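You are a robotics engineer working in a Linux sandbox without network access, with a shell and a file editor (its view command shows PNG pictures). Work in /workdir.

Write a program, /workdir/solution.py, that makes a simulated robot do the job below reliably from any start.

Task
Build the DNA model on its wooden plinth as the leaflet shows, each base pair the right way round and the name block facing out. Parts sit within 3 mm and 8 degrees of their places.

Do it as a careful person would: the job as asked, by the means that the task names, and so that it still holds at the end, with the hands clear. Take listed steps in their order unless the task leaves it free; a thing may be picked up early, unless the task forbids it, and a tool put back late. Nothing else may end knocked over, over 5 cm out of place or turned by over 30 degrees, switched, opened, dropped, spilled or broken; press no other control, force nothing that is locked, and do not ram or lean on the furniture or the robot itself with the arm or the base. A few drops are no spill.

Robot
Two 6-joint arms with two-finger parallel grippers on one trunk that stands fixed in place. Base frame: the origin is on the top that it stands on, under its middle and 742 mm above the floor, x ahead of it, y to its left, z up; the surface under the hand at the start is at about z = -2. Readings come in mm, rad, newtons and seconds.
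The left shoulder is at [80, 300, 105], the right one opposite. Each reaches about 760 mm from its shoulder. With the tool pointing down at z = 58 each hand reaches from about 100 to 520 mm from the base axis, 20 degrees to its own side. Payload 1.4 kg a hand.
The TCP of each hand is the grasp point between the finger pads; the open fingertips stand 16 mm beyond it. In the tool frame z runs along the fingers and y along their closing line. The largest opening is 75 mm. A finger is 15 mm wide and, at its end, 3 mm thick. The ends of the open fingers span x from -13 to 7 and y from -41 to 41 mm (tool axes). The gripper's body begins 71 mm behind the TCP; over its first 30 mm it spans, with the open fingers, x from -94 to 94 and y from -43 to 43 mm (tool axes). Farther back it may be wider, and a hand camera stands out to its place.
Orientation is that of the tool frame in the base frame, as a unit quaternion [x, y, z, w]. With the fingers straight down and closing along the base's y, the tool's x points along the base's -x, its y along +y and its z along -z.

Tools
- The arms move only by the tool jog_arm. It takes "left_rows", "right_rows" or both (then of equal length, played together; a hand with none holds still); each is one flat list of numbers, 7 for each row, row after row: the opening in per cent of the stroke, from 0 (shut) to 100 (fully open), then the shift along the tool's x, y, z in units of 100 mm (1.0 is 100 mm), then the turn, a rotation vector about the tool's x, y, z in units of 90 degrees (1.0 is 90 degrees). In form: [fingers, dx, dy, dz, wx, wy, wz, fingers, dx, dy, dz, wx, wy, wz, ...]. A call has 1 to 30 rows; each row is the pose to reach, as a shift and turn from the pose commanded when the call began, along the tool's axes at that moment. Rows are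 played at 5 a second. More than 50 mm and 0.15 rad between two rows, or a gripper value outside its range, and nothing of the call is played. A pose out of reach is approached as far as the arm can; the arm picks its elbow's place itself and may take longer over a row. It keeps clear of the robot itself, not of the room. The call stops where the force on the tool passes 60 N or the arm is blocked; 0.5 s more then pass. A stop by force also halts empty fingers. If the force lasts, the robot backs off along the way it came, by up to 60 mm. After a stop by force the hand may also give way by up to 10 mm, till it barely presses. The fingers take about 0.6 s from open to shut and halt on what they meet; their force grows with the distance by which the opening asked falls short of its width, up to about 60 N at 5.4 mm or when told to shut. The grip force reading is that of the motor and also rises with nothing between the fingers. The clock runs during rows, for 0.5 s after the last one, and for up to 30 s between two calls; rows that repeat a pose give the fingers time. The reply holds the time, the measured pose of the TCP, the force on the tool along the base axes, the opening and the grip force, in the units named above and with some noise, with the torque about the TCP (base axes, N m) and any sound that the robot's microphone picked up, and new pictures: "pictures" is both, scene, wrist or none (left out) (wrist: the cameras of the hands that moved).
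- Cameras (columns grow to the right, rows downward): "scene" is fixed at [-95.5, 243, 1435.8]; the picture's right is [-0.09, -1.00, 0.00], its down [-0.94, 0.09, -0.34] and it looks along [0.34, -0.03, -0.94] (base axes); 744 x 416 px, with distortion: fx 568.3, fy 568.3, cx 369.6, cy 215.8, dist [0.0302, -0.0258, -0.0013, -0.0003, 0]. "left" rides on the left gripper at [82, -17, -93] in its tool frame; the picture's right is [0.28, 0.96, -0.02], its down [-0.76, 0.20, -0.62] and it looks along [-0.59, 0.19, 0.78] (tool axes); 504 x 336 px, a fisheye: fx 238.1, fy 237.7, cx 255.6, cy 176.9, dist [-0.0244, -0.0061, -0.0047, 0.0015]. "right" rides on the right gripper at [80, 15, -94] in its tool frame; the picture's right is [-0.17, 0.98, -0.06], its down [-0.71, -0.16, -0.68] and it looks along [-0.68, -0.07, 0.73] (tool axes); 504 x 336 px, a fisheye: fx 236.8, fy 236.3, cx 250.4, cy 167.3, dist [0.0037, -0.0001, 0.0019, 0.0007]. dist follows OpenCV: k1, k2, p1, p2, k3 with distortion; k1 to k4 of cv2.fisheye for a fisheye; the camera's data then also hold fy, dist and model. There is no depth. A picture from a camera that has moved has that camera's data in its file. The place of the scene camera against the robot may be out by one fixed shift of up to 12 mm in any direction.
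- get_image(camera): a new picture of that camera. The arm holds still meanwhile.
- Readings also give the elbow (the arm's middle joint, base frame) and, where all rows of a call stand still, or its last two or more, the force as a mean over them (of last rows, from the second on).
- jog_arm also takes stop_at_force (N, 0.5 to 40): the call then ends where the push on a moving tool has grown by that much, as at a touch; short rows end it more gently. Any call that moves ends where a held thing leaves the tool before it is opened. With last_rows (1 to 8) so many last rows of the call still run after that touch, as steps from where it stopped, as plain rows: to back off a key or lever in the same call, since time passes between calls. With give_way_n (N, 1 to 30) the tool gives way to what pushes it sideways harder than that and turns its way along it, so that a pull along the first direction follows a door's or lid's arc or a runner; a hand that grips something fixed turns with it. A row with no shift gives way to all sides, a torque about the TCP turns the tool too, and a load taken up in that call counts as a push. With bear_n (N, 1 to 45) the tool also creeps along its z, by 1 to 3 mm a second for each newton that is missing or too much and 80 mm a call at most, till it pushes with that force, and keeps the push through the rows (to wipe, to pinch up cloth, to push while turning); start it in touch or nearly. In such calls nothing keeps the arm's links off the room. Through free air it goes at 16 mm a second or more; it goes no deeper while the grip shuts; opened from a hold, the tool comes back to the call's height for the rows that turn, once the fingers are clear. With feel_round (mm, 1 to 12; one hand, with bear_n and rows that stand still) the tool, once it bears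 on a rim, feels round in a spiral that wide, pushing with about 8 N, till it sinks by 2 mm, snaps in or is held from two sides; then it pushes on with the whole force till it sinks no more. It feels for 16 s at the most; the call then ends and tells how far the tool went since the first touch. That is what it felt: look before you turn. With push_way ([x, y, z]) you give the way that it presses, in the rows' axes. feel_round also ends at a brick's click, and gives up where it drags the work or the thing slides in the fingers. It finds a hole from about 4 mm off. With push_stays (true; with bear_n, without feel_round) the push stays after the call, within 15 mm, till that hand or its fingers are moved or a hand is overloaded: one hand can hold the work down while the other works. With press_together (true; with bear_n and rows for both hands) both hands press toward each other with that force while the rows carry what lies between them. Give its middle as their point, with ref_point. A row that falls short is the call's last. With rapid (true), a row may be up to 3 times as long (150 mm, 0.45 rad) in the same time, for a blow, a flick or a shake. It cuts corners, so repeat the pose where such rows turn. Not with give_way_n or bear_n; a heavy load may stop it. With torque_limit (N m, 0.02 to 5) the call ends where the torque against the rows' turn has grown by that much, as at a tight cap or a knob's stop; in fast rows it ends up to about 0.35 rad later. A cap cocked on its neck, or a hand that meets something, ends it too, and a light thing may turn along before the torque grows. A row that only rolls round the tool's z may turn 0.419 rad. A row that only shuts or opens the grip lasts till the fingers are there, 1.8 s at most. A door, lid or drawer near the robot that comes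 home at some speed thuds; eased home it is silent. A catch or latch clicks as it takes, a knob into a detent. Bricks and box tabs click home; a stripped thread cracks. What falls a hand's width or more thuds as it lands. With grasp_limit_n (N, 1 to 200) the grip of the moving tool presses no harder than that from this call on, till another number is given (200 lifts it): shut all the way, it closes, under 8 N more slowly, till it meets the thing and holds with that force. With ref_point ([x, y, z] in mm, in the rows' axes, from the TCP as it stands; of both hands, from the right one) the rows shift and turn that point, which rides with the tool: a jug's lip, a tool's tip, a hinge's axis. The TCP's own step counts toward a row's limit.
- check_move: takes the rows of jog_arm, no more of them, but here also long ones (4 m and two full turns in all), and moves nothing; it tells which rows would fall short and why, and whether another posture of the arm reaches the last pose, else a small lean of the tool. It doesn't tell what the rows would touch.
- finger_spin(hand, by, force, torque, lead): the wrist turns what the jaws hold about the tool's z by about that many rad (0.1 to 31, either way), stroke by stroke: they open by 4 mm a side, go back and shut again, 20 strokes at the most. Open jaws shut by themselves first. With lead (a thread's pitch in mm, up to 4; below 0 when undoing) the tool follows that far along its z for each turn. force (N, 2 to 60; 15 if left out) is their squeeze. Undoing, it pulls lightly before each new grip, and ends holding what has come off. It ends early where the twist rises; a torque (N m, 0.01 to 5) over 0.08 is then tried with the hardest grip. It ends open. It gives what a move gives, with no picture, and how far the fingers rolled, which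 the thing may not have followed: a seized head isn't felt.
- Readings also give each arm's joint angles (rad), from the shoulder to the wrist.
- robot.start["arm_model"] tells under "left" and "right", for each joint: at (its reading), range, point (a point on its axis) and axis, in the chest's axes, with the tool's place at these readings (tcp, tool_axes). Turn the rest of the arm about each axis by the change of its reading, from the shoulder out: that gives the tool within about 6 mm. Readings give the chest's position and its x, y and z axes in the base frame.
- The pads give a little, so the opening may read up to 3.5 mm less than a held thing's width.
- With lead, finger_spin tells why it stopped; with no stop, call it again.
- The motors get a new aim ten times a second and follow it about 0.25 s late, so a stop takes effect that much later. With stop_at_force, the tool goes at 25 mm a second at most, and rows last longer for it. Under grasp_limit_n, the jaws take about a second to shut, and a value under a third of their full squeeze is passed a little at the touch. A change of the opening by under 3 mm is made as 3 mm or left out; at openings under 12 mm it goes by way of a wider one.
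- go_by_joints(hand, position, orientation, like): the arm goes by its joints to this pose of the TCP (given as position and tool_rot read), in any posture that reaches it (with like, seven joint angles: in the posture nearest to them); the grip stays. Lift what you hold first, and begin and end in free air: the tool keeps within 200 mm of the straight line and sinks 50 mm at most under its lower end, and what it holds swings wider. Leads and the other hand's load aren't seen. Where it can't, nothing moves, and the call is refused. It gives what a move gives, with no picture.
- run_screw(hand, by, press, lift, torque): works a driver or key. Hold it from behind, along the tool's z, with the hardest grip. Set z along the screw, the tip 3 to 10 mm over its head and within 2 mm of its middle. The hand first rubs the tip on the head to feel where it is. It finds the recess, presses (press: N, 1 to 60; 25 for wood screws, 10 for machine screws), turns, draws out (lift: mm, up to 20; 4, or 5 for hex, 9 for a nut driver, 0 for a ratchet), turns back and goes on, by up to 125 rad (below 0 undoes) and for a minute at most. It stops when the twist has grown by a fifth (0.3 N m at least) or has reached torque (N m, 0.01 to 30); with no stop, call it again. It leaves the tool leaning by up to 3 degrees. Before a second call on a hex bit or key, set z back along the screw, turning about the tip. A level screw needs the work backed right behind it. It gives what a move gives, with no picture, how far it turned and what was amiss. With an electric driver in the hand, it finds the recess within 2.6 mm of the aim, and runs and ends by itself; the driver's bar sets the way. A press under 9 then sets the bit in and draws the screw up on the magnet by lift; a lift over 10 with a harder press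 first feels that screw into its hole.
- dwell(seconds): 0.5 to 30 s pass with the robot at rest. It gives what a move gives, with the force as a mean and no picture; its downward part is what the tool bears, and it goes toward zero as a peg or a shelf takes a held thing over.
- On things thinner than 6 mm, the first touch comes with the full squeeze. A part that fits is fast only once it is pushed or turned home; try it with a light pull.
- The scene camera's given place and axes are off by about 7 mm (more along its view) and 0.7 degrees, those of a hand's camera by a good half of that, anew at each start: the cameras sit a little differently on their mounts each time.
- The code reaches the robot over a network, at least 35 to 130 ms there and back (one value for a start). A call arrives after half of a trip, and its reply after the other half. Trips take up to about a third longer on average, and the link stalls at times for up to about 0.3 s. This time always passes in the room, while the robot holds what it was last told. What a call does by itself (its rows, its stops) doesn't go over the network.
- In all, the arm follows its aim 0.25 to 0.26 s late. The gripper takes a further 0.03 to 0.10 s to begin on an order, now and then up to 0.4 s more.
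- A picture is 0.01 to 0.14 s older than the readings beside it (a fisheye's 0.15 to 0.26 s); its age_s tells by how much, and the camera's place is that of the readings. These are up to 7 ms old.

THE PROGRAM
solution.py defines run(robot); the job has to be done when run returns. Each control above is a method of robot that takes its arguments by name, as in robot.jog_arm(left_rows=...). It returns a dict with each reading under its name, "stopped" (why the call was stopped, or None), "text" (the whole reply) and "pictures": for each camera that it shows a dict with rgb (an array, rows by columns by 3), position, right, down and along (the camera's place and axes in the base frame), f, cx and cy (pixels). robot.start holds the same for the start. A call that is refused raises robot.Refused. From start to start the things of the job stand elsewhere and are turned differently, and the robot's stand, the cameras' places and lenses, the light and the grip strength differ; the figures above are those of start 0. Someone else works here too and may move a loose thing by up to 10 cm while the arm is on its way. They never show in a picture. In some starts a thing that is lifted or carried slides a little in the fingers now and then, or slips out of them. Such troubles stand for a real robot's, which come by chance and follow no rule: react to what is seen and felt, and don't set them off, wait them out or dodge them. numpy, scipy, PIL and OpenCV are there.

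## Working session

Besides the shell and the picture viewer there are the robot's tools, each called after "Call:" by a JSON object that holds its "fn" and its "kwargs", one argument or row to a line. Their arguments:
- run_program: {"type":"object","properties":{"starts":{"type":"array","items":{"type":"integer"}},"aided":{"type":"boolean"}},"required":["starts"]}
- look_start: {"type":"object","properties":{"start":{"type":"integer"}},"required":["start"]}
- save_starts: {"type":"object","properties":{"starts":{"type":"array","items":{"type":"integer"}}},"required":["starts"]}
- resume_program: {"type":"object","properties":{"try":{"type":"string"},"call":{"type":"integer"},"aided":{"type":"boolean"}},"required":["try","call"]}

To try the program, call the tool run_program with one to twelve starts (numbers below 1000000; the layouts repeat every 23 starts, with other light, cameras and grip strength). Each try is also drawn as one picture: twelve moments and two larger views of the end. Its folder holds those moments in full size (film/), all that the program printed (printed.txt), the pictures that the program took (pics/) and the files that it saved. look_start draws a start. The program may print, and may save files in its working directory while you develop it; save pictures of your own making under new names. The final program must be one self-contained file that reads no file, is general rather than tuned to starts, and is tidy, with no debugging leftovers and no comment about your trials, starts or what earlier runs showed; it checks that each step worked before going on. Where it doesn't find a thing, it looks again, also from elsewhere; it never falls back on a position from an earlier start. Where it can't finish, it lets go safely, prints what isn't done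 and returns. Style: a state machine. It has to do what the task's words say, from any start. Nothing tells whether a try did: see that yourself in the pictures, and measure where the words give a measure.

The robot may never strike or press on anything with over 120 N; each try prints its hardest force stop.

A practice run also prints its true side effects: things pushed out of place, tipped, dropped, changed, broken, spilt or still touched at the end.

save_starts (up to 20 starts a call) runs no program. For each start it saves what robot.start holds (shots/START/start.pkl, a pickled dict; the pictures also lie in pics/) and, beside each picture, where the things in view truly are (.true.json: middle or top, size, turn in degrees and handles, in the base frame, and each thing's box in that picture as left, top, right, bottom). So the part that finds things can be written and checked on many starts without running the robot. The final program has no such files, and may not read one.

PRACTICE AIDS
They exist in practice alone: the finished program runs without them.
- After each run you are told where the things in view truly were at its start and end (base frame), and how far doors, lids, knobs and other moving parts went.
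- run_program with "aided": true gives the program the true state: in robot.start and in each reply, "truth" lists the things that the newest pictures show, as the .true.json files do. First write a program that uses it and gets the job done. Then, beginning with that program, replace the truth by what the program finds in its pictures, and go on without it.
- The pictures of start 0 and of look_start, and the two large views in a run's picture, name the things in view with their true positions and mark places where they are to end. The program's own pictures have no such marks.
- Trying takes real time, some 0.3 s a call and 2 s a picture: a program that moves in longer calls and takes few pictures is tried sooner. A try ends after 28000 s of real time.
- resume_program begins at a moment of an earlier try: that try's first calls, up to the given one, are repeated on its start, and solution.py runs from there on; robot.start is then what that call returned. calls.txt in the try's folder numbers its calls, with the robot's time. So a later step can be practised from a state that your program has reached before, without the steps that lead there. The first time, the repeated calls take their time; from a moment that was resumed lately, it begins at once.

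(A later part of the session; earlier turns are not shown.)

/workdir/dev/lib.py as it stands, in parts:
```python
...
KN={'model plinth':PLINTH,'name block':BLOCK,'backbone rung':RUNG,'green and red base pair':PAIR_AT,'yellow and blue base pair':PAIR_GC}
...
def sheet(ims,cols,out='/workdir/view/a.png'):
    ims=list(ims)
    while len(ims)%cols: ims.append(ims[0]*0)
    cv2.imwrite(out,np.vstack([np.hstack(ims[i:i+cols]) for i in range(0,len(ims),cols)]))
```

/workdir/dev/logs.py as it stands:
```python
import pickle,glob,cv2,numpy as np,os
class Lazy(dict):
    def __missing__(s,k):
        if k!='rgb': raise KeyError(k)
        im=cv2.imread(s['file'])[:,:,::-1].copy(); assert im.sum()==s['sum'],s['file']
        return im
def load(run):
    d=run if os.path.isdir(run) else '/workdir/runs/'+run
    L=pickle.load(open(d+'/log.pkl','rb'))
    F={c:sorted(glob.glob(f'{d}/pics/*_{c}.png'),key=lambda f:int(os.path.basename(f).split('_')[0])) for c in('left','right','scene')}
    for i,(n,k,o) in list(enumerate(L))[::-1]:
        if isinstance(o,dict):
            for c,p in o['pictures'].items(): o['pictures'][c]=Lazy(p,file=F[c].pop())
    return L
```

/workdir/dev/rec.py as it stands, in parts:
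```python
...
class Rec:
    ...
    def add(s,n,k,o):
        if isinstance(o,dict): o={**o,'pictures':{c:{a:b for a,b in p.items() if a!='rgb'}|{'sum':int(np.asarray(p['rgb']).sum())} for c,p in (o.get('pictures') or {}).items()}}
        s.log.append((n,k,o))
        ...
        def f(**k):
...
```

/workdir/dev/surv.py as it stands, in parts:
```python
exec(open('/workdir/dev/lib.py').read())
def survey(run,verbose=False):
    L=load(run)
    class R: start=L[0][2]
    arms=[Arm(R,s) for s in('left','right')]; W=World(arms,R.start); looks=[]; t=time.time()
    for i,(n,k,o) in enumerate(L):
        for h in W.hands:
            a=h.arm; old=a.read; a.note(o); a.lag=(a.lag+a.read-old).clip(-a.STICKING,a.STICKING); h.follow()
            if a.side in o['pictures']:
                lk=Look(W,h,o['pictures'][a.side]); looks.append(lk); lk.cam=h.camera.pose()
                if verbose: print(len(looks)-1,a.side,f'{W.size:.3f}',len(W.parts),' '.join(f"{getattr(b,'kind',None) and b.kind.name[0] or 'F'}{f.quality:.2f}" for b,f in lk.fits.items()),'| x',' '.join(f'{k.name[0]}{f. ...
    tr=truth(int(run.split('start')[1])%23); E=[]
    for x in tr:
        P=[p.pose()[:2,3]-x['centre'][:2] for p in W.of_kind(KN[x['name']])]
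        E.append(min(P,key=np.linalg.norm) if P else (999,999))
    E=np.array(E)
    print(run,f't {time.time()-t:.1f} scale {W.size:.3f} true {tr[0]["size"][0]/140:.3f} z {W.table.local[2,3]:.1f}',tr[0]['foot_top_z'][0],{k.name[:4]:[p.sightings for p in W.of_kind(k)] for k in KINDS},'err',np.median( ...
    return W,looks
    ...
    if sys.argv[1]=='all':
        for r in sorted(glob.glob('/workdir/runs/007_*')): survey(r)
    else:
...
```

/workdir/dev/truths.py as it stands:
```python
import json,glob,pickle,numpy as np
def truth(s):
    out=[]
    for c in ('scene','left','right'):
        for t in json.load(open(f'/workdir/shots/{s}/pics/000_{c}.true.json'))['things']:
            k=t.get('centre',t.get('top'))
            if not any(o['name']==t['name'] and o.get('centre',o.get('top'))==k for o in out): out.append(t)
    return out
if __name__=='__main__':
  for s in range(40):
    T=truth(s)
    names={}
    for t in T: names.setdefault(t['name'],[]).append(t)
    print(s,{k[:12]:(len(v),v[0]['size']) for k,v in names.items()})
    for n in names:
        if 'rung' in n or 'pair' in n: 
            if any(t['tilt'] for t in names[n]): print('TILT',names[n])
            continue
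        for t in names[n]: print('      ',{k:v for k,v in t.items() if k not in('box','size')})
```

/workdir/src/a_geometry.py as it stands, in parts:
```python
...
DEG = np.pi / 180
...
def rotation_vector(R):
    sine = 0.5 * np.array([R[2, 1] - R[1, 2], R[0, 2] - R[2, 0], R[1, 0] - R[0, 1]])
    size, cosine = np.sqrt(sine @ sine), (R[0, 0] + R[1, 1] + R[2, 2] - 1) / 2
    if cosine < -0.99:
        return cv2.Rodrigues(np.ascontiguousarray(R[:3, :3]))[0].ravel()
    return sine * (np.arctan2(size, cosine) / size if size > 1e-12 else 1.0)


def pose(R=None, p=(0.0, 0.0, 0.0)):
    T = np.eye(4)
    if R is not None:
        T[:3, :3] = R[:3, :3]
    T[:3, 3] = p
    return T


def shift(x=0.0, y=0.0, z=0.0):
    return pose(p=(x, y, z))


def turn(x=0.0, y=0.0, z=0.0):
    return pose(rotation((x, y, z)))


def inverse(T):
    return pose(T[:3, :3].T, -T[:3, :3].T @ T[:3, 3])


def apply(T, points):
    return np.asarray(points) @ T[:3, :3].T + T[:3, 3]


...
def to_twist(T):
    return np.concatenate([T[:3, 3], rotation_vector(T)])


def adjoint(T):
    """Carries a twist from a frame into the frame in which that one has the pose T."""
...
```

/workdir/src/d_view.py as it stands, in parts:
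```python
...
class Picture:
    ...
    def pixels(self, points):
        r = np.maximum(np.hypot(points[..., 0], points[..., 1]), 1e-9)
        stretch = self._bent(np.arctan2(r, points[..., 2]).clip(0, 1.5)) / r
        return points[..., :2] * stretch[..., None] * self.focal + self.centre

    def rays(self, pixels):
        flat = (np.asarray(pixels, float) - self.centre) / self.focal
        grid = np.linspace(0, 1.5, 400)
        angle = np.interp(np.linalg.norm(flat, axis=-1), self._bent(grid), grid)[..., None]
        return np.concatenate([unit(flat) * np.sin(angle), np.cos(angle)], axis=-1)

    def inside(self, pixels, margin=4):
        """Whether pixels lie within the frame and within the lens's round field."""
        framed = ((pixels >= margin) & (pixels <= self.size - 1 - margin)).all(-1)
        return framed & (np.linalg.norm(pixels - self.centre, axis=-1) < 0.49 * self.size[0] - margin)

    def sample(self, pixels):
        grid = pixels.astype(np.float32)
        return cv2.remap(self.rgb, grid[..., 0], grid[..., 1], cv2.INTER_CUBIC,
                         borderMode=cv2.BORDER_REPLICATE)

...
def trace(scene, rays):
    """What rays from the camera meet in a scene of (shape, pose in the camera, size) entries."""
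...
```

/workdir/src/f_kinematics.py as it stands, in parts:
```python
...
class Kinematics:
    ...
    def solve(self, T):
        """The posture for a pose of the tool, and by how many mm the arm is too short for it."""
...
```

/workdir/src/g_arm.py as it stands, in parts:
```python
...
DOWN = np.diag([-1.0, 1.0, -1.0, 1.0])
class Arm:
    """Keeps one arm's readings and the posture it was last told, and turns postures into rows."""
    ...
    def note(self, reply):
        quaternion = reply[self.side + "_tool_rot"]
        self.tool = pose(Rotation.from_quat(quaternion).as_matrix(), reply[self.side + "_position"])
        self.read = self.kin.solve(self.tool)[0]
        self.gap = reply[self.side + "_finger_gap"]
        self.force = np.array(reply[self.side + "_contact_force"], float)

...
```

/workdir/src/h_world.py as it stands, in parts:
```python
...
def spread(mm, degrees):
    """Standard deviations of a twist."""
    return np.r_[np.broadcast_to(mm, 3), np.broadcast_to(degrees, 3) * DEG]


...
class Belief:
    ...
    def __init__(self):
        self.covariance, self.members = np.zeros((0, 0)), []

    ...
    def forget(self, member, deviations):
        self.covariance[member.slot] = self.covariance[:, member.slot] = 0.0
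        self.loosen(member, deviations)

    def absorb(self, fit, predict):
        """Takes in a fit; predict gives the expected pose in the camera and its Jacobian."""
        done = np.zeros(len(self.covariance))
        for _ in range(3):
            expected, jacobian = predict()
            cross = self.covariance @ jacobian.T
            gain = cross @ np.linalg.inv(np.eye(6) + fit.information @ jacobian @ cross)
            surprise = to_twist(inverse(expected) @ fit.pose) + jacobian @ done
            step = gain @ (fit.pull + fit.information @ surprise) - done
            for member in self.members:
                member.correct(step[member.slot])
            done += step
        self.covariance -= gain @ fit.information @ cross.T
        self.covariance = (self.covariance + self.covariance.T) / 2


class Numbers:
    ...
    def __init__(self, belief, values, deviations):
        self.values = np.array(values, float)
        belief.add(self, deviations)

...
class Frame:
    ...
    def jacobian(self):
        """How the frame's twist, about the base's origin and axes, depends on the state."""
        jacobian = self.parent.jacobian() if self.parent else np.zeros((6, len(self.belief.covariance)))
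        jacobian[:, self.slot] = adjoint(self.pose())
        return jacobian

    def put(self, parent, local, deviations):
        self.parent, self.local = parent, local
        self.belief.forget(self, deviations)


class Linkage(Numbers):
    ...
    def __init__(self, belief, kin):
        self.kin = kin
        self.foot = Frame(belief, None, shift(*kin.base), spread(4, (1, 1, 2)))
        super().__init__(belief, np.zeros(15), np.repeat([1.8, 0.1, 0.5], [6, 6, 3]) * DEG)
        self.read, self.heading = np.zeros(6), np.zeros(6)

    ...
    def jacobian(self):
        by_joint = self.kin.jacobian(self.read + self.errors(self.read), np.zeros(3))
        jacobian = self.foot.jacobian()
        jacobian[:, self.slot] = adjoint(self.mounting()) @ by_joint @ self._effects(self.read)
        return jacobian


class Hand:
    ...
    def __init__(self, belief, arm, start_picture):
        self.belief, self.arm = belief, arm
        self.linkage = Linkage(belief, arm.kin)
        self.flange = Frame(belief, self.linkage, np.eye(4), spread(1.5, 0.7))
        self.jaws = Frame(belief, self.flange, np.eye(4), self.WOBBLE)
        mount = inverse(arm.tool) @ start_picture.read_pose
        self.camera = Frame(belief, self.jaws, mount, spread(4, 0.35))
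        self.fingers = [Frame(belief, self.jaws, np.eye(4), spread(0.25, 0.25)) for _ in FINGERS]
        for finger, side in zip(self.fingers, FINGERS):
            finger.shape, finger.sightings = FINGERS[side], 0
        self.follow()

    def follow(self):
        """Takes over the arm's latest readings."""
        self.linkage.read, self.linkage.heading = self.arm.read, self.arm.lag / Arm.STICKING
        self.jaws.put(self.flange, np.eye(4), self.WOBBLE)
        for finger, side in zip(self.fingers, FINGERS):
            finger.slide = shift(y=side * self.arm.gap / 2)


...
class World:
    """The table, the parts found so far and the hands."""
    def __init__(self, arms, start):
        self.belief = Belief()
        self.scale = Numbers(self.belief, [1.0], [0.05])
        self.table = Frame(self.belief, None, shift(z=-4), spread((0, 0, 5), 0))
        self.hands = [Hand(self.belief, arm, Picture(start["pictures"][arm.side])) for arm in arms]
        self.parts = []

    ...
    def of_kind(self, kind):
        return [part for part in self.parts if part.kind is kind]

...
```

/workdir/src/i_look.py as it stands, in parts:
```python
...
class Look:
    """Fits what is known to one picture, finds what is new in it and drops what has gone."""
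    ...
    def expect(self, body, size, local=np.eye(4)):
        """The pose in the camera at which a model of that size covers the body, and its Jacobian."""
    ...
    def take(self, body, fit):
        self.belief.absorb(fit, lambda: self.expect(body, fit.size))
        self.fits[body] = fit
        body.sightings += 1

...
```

View /workdir/view/a.png

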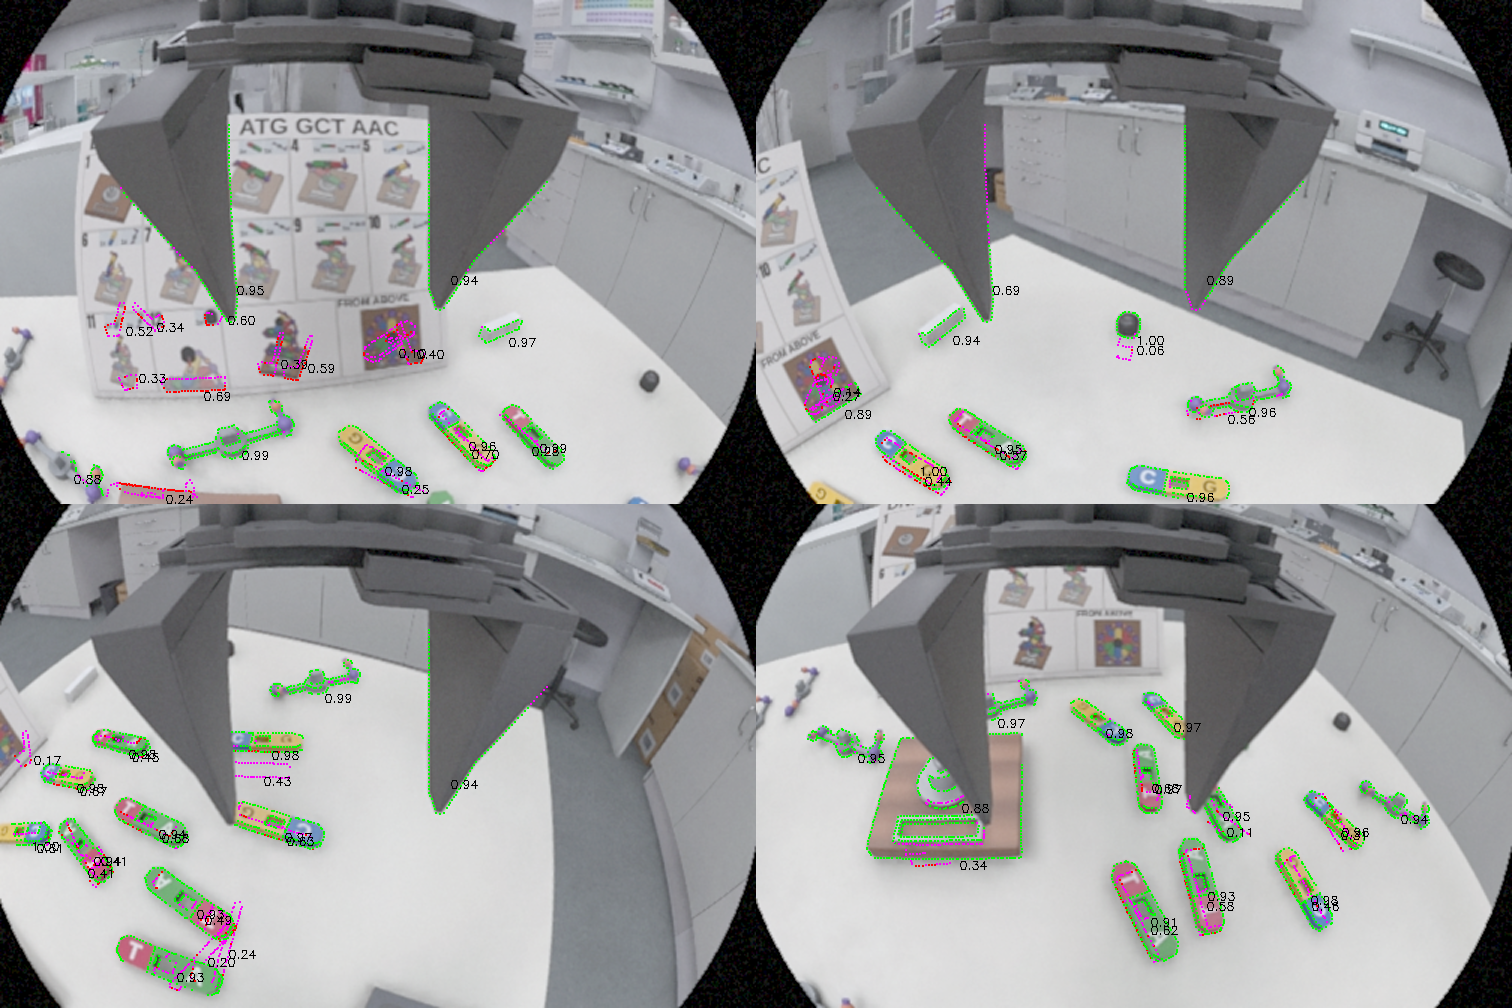

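```bash
cd /workdir && cat > dev/t.py <<'E'
exec(open('/workdir/dev/lib.py').read())
KINDS=KINDS[:-2]
np.set_printoptions(precision=1)
for run in sorted(glob.glob('/workdir/runs/007_*')):
    L=load(run)
    class R: start=L[0][2]
    arms=[Arm(R,s) for s in('left','right')]; W=World(arms,R.start)
    tr=truth(int(run.split('start')[1])%23)
    W.table.put(None,shift(z=tr[0]['foot_top_z'][0]),spread((0,0,.3),0))
    for x in tr:
        p=W.add(KN[x['name']],shift(*x['centre'])@turn(z=x['yaw']*DEG)); W.belief.forget(p,spread((.3,.3,.1),(.1,.1,.3)))
    for i,(n,k,o) in enumerate(L):
        for h in W.hands:
            a=h.arm; old=a.read; a.note(o); a.lag=(a.lag+a.read-old).clip(-a.STICKING,a.STICKING); h.follow()
            if a.side in o['pictures']: Look(W,h,o['pictures'][a.side])
    print(run[-7:],len(W.parts),round(W.size,3))
    for h in W.hands:
        l=h.linkage; f=to_twist(shift(*-l.kin.base)@l.foot.local); g=to_twist(h.flange.local)
        print('  foot',f[:3],f[3:]/DEG,'off',l.values[:6]/DEG,'back',(l.values[6:12]/DEG*100).astype(int),'sag',l.values[12:]/DEG,'fl',g[:3],g[3:]/DEG)
        s=''
        for r,z,az in((340,120,0),(200,100,0),(420,30,0),(300,50,50),(300,50,-50)):
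            T=shift(*l.kin.base[:2])@turn(z=az*DEG)@shift(r,0,z)@DOWN; l.read=l.kin.solve(T)[0]; l.heading*=0
            s+=str(h.flange.pose()[:3,3]-T[:3,3])
        print('      tcp',s,rotation_vector(h.flange.pose()[:3,:3]@T[:3,:3].T)/DEG)
E
python3 dev/t.py
```

```text
moved rung 8.677796060488598
_start1 20 1.071
  foot [14.   3.3 -3. ] [ 0.3 -0.7  0.2] off [ 0.1 -0.1  0.3  3.1  1.6 -1.5] back [-11   0   1  -2  -1   2] sag [0.4 0.  0.7] fl [-0.3 -0.2 -1. ] [ 0.1  0.5 -0.1]
      tcp [-0.1 -1.1  2.6][-0.1 -1.8  1.7][ 0.4 -0.3  2.8][  8.8 -10.5   2.3][ 1.8 11.8  0.1] [2.4 3.2 2. ]
  foot [-4.5  3.2 -2.4] [ 0.1 -1.   0.2] off [ 0.2  0.4 -0.2 -0.6  1.4 -1. ] back [-14   2   0  -2  -1   2] sag [ 0.  -0.   0.3] fl [-0.5  0.2  0.2] [ 0.3  0.2 -0.2]
      tcp [-0.7  0.5  1.6][-0.3 -0.3  0.1][0.3 1.2 2.4][ 1.2  4.4 -0.2][-3.2 -1.6 -1.3] [-1.2  0.2  1.5]
start13 20 1.046
  foot [ 8.3 -0.2 -3.2] [ 0.  -1.3  0.2] off [ 0.2  0.6 -0.1  2.1  0.7 -0.4] back [-10   1   1   1   0  -4] sag [0.3 0.  0.7] fl [-0.   0.2 -0.3] [ 0.3  0.5 -0.1]
      tcp [-0.4  0.3  1.7][-0.3 -0.8  1. ][0.1 0.9 1.9][ 3.4 -7.2 -0.7][ 3.6  7.1 -0.8] [2.  1.6 1. ]
  foot [-6.2  0.1 -2.3] [-0.2 -0.6 -0.2] off [-0.2  0.1 -0.2 -1.2 -1.4 -1.4] back [-15   1   1  -1  -3   0] sag [ 0.1 -0.   0.5] fl [-0.8  0.4  0.1] [ 0.1  0.4 -0.3]
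      tcp [0.4 1.2 0.3][ 0.8  2.1 -0.6][1.2 0.3 0.8][-2.2  6.1 -2. ][-0.2 -4.6 -0.1] [-0.1 -2.1  1.3]
start17 20 1.022
  foot [15.9  4.2 -4.8] [-0.6 -0.7  0.4] off [ 0.4  0.2  0.   4.   2.4 -1.6] back [-13   5   6  -3   1   5] sag [0.2 0.  0.7] fl [-0.1 -0.4 -0.8] [ 0.1  0.4 -0.1]
      tcp [-0.7  0.5  1.6][-0.7 -1.7  1.1][-0.4  0.6  1.8][  9.1 -12.3  -2. ][ 2.2 13.8  2.6] [1.5 4.2 2.6]
  foot [ 7.3 -1.  -2.7] [-0.2 -0.8  0.1] off [ 0.1  0.4 -0.3  2.1  0.8  1.7] back [-18  -3  -2  -5   0   4] sag [-0.   0.   0.5] fl [ 0.1  0.5 -0.7] [0.2 0.2 0.2]
      tcp [-0.8 -0.1  3. ][-0.4 -0.7  2.1][-0.  -0.1  3.6][ 2.4 -6.8  0.6][3.4 5.4 2. ] [ 1.1  1.6 -1.7]
_start2 20 0.968
  foot [ 4.7 -1.9 -1.6] [ 0.1 -1.1  0.2] off [0.1 0.4 0.2 1.  0.7 2.8] back [-16  -3  -2  -2   0  -7] sag [0.3 0.1 0.5] fl [-0.5  0.4 -0.2] [0.3 0.6 0.4]
      tcp [-0.1  0.4  1.6][-0.1 -0.3  0.7][0.5 0.9 1.9][ 0.5 -4.7 -0.3][ 3.8  3.7 -0.9] [ 1.4  1.2 -2.9]
  foot [-11.2   1.   -1.7] [-0.  -0.8 -0. ] off [-0.   0.2 -0.6 -1.9 -0.2 -1.5] back [-11   1   0  -1   2  -1] sag [ 0.4 -0.   0.3] fl [-0.5 -0.2 -0. ] [ 0.3  0.6 -0.3]
      tcp [-0.4  0.1  1.1][0.1 0.2 0.9][0.2 0.  0.9][-2.6  9.1 -0.5][-3.9 -8.3 -0.3] [-1.2 -1.6  1.7]
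start22 20 0.939
  foot [-3.7 -3.6 -3.5] [-0.2 -1.4 -0.2] off [-0.2  0.6 -0.6 -0.  -1.7  1.9] back [-9 -3  0  0  0 -2] sag [ 0.4 -0.1  0.4] fl [-0.5  0.5 -0. ] [0.1 0.5 0.2]
      tcp [-0.5  0.8  2. ][0.2 1.8 1.4][ 0.4 -0.   2. ][-3.7  1.8 -1.6][ 3.4 -3.3 -0.1] [ 1.5 -2.2 -2.5]
  foot [13.6  1.9 -3.4] [-0.1 -1.  -0.1] off [-0.1  0.7 -0.   3.4 -0.5 -0.6] back [-15  -3   0  -3   3   3] sag [-0.   0.1  0.6] fl [ 0.1 -0.4 -0.7] [-0.2  0.4 -0. ]
      tcp [-1.2  1.1  2.3][-1.1  1.7  1.4][-0.7  0.5  2.7][  5.1 -10.4  -0.2][ 4.1 13.2  0.8] [3.8 1.4 0.3]
_start3 20 0.963
  foot [ 8.4 -0.1 -4.5] [ 0.2 -1.   0.2] off [ 0.2  0.4 -0.5  2.6  0.7 -0.7] back [-14   0   3   1   1   7] sag [0.3 0.  0.6] fl [-0.3 -0.2 -0.3] [ 0.1  0.6 -0.1]
      tcp [-0.6 -0.5  1.9][-0.2 -1.4  1.3][0.1 0.2 2. ][ 4.2 -7.2  0.5][ 3.1  6.4 -0.7] [2.3 1.8 1.2]
  foot [15.6  1.8 -5.8] [ 0.1 -0.9  0.3] off [ 0.2  0.6 -0.5  4.3  1.7  0.9] back [-15   0  -1  -6   0   0] sag [ 0.3 -0.   0.7] fl [-0.1 -0.2 -0.3] [0.2 0.7 0.1]
      tcp [0.1 0.1 1.1][ 0.6 -1.   1.2][0.5 1.  0.7][  8.1 -11.2  -0.1][ 5.  12.4 -1. ] [ 2.8  3.9 -0.4]
_start5 20 0.946
  foot [-17.    2.8  -1.5] [ 0.1 -0.8  0.2] off [ 0.1  0.5 -1.1 -2.5  1.6  1.8] back [-11   0   1  -2   4  -1] sag [ 0.2 -0.1  0.1] fl [-1.  -0.4  0.3] [0.2 0.2 0.3]
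      tcp [-0.7  1.   2.1][0.2 0.3 2.1][0.1 1.6 2. ][-3.5 14.9  0.8][ -6.6 -11.6  -0.1] [-3.2 -1.3 -1.9]
  foot [-9.2 -2.4 -3. ] [-0.1 -0.8 -0.2] off [-0.1  0.2 -0.9 -1.1 -1.3  0.5] back [-12   0   2  -1   0  -1] sag [ 0.3 -0.   0.5] fl [-0.6  0.3  0.2] [0.1 0.3 0. ]
      tcp [-0.5  0.1  1.3][0.3 0.8 1. ][ 0.4 -0.5  1.1][-4.3  6.7 -0.8][-0.2 -8.2  0. ] [-0.2 -2.5 -0.8]
_start8 20 0.964
  foot [17.  -0.  -4.7] [ 0.2 -1.2  0. ] off [0.  0.5 0.1 4.  0.4 0.7] back [-11   0  -1  -1  -2   1] sag [0.3 0.1 0.7] fl [-0.   0.1 -1. ] [0.3 0.4 0. ]
      tcp [-0.3 -0.6  2.3][-0.2 -0.6  1.4][ 0.3 -0.2  2.6][  6.9 -13.9   0.7][ 6.2 13.6 -0.7] [ 3.8  2.7 -0.6]
  foot [ 5.9 -0.9 -3.8] [-0.  -0.4 -0. ] off [-0.   0.  -0.5  2.1  0.1  2.4] back [-11  -4  -2   0  -3   5] sag [ 0.2 -0.   0.5] fl [-0.4  0.5 -0.8] [0.1 0.4 0.4]
      tcp [-0.5  0.8  1.7][-0.   0.9  1.4][0.1 0.7 1.8][ 1.2 -4.3  0.8][3.9 4.6 0.9] [ 1.5  1.2 -2.8]
```

```bash
cd /workdir && python3 - <<'E'
p='/workdir/src/h_world.py'; s=open(p).read()
s=s.replace('''    def absorb(self, fit, predict):
        """Takes in a fit; predict gives the expected pose in the camera and its Jacobian."""''','''    def absorb(self, predict, measured, information, pull=0.0):
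        """Takes in a measured pose; predict gives the expected one and its Jacobian."""''')
s=s.replace('fit.information','information').replace('fit.pull','pull').replace('fit.pose','measured')
s=s.replace('spread(4, (1, 1, 2)))','spread((12, 6, 5), (0.4, 1, 0.4)))')
s=s.replace('''        super().__init__(belief, np.zeros(15), np.repeat([1.8, 0.1, 0.5], [6, 6, 3]) * DEG)''','''        offsets, backlash, sag = (0.4, 0.6, 0.6, 3, 2, 2), (0.15,) + (0.05,) * 5, (0.4, 0.3, 0.6)
        super().__init__(belief, np.zeros(15), np.array(offsets + backlash + sag) * DEG)''')
s=s.replace('''            finger.shape, finger.sightings = FINGERS[side], 0
        self.follow()
''','''            finger.shape, finger.sightings = FINGERS[side], 0
        # Whatever the joints' errors, the TCP is read to some millimetres in front of the arm.
        ahead = shift(*arm.kin.base) @ shift(340) @ DOWN
        self.linkage.read = arm.kin.solve(ahead)[0]
        belief.absorb(self.flange.located, ahead, np.diag(spread(3, 90) ** -2))
        self.follow()
''')
s=s.replace('''    def put(self, parent''','''    def located(self):
        """The pose, and how a twist about the frame's own axes depends on the state."""
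        return self.pose(), adjoint(inverse(self.pose())) @ self.jacobian()

    def put(self, parent''')
open(p,'w').write(s)
p='/workdir/src/i_look.py'; s=open(p).read()
s=s.replace("self.belief.absorb(fit, lambda: self.expect(body, fit.size))","self.belief.absorb(lambda: self.expect(body, fit.size), fit.pose, fit.information, fit.pull)")
open(p,'w').write(s)
E
cat > dev/t.py <<'E'
import sys; sys.argv=['x']; __name__='x'
exec(open('/workdir/dev/surv.py').read())
from scipy.optimize import minimize
KINDS=KINDS[:-1]
ims=[]
for run in sorted(glob.glob('/workdir/runs/007_*')):
    W,looks=survey(run)
    py=W.of_kind(PLINTH)[0].pose()[1,3]; z=W.table.local[2,3]
    for lk in looks:
        px=np.mgrid[0:336:4,0:504:4][::-1].reshape(2,-1).T
        sc=[(f.shape,inverse(lk.hand.camera.pose())@f.pose(),1) for f in lk.hand.fingers]
        m=((trace(sc,lk.picture.rays(px))[1]<0)&lk.picture.inside(px)).reshape(84,126).astype(np.uint8)
        lk.free=cv2.resize(cv2.erode(m,np.ones((5,5))),(504,336)).astype(np.float32)
    def warp(p,U,V):
        T=shift(p[0],p[1],z)@turn(z=p[2]*DEG)@turn(y=p[3]*DEG)
        P=apply(T,np.stack([0*U,-U,V],-1)); I=[];M=[]
        for lk in looks:
            c=apply(inverse(lk.cam),P); g=lk.picture.pixels(c).astype(np.float32)
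            m=cv2.remap(lk.free,g[...,0],g[...,1],cv2.INTER_NEAREST)*(300/np.linalg.norm(c,axis=-1))**4
            if m.max()>.2: I.append(lk.picture.sample(g));M.append(m[...,None])
        I=np.array(I);M=np.array(M); mean=(I*M).sum(0)/(M.sum(0)+1e-6)
        return mean,I,M
    def cost(p):
        U,V=np.meshgrid(np.arange(-150,150,4.),np.arange(200,10,-4.))
        m,I,M=warp(p,U,V); I=np.array([cv2.GaussianBlur(i,(0,0),1)-cv2.GaussianBlur(i,(0,0),5) for i in I]); M=np.minimum(M,.5)
        return -(((I*M).sum(0)**2-((I*M)**2).sum(0)).sum())/((I*M)**2).sum()
    best=min(([x,py*.5,a,20] for x in range(480,700,12) for a in(-16,-8,0,8,16)),key=cost)
    r=minimize(lambda v:cost([v[0],best[1],v[1],v[2]]),[best[0],best[2]+.5,20],method='Nelder-Mead',options=dict(maxfev=80,initial_simplex=np.array([best[0],best[2],20])+np.vstack([np.zeros(3),np.diag([8,4,3])])))
    p=[r.x[0],best[1],r.x[1],r.x[2]]; print('   board',np.array(p),r.fun,'plinth',W.of_kind(PLINTH)[0].pose()[:2,3])
    U,V=np.meshgrid(np.arange(-300,300,1.),np.arange(320,-20,-1.))
    ims.append((warp(p,U,V)[0][...,::-1]*270).clip(0,255).astype(np.uint8))
sheet(ims,3)
E
python3 dev/t.py | sed 's#/workdir/runs/##' | cut -c1-330
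```

```text
007_start1 t 5.9 scale 1.070 true 1.071 z -0.8 0.0 {'plin': [2], 'rung': [11, 7, 8, 6, 4, 8, 5, 4, 3], 'A-T ': [11, 11, 10, 6, 7], 'G-C ': [10, 5, 5, 3], 'cap': [1]} err [ 0.14 -0.17] 999.2 F [8, 8, 8, 8]
   board [494.62 111.77  -5.35  31.1 ] -3.3368520538033066 plinth [246.15 223.54]
007_start13 t 5.3 scale 1.044 true 1.043 z -8.1 -9.0 {'plin': [6], 'rung': [11, 6, 8, 8, 7, 5, 6, 7, 3], 'A-T ': [10, 10, 10, 8, 4], 'G-C ': [10, 4, 3, 3], 'cap': [7]} err [ 0.04 -0.92] 999.9 F [8, 8, 8, 8]
   board [524.6   59.43  -6.17  30.21] -3.494705679914075 plinth [241.55 118.86]
007_start17 t 5.7 scale 1.020 true 1.021 z -6.2 -7.0 {'plin': [4], 'rung': [8, 8, 8, 3, 5, 6, 3, 5, 3], 'A-T ': [10, 8, 6, 7, 3], 'G-C ': [10, 11, 11, 4], 'cap': [10]} err [1.06 0.53] 998.5 F [8, 8, 8, 8]
   board [457.25 118.59   5.48  31.84] -3.321610047118077 plinth [257.53 237.18]
007_start2 t 5.7 scale 0.969 true 0.971 z -7.1 -7.0 {'plin': [7], 'rung': [9, 8, 13, 6, 10, 10, 6, 8, 5], 'A-T ': [4, 6, 6, 5, 2], 'G-C ': [5, 5, 8, 6], 'cap': [7]} err [-0.83 -0.79] 999.8 F [8, 8, 8, 8]
   board [563.86 -95.2    2.63  29.66] -2.3827866929618073 plinth [ 297.1  -190.41]
007_start22 t 5.2 scale 0.938 true 0.943 z -0.3 0.0 {'plin': [9], 'rung': [8, 7, 4, 10, 4, 5, 4, 2, 2], 'A-T ': [10, 7, 7, 5, 7], 'G-C ': [11, 12, 11, 4], 'cap': [6]} err [ 0.51 -0.29] 999.3 F [8, 8, 8, 8]
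   board [544.24 137.87   0.72  28.33] -2.339046939143693 plinth [370.56 275.74]
007_start3 t 5.3 scale 0.962 true 0.964 z -7.2 -9.0 {'plin': [8], 'rung': [10, 10, 7, 11, 11, 6, 3, 7, 3], 'A-T ': [7, 6, 7, 3, 2], 'G-C ': [8, 8, 6, 4], 'cap': [2]} err [-0.7  -0.06] 999.7 F [8, 8, 8, 8]
   board [431.92 -96.41 -11.59  83.09] -4.1875467145638146 plinth [ 357.56 -192.82]
007_start5 t 4.7 scale 0.943 true 0.943 z -5.9 -6.0 {'plin': [5], 'rung': [9, 11, 12, 11, 11, 8, 4, 2, 2], 'A-T ': [5, 7, 6, 4, 3], 'G-C ': [6, 8, 2, 2], 'cap': [2]} err [ 0.98 -0.07] 999.1 F [8, 8, 8, 8]
   board [ 522.99 -115.53  -11.9    30.71] -2.4888794630740962 plinth [ 223.23 -231.06]
007_start8 t 6.0 scale 0.964 true 0.964 z -5.7 -6.0 {'plin': [6], 'rung': [5, 8, 9, 6, 6, 11, 5, 4, 5], 'A-T ': [10, 11, 10, 5, 4], 'G-C ': [9, 12, 8, 7], 'cap': [6]} err [0.21 0.62] 998.8 F [8, 8, 8, 8]
   board [520.52  92.99  -5.91  30.29] -3.0033291908397217 plinth [306.23 185.98]/workdir/dev/t.py:26: RuntimeWarning: invalid value encountered in scalar divide
  return -(((I*M).sum(0)**2-((I*M)**2).sum(0)).sum())/((I*M)**2).sum()
```

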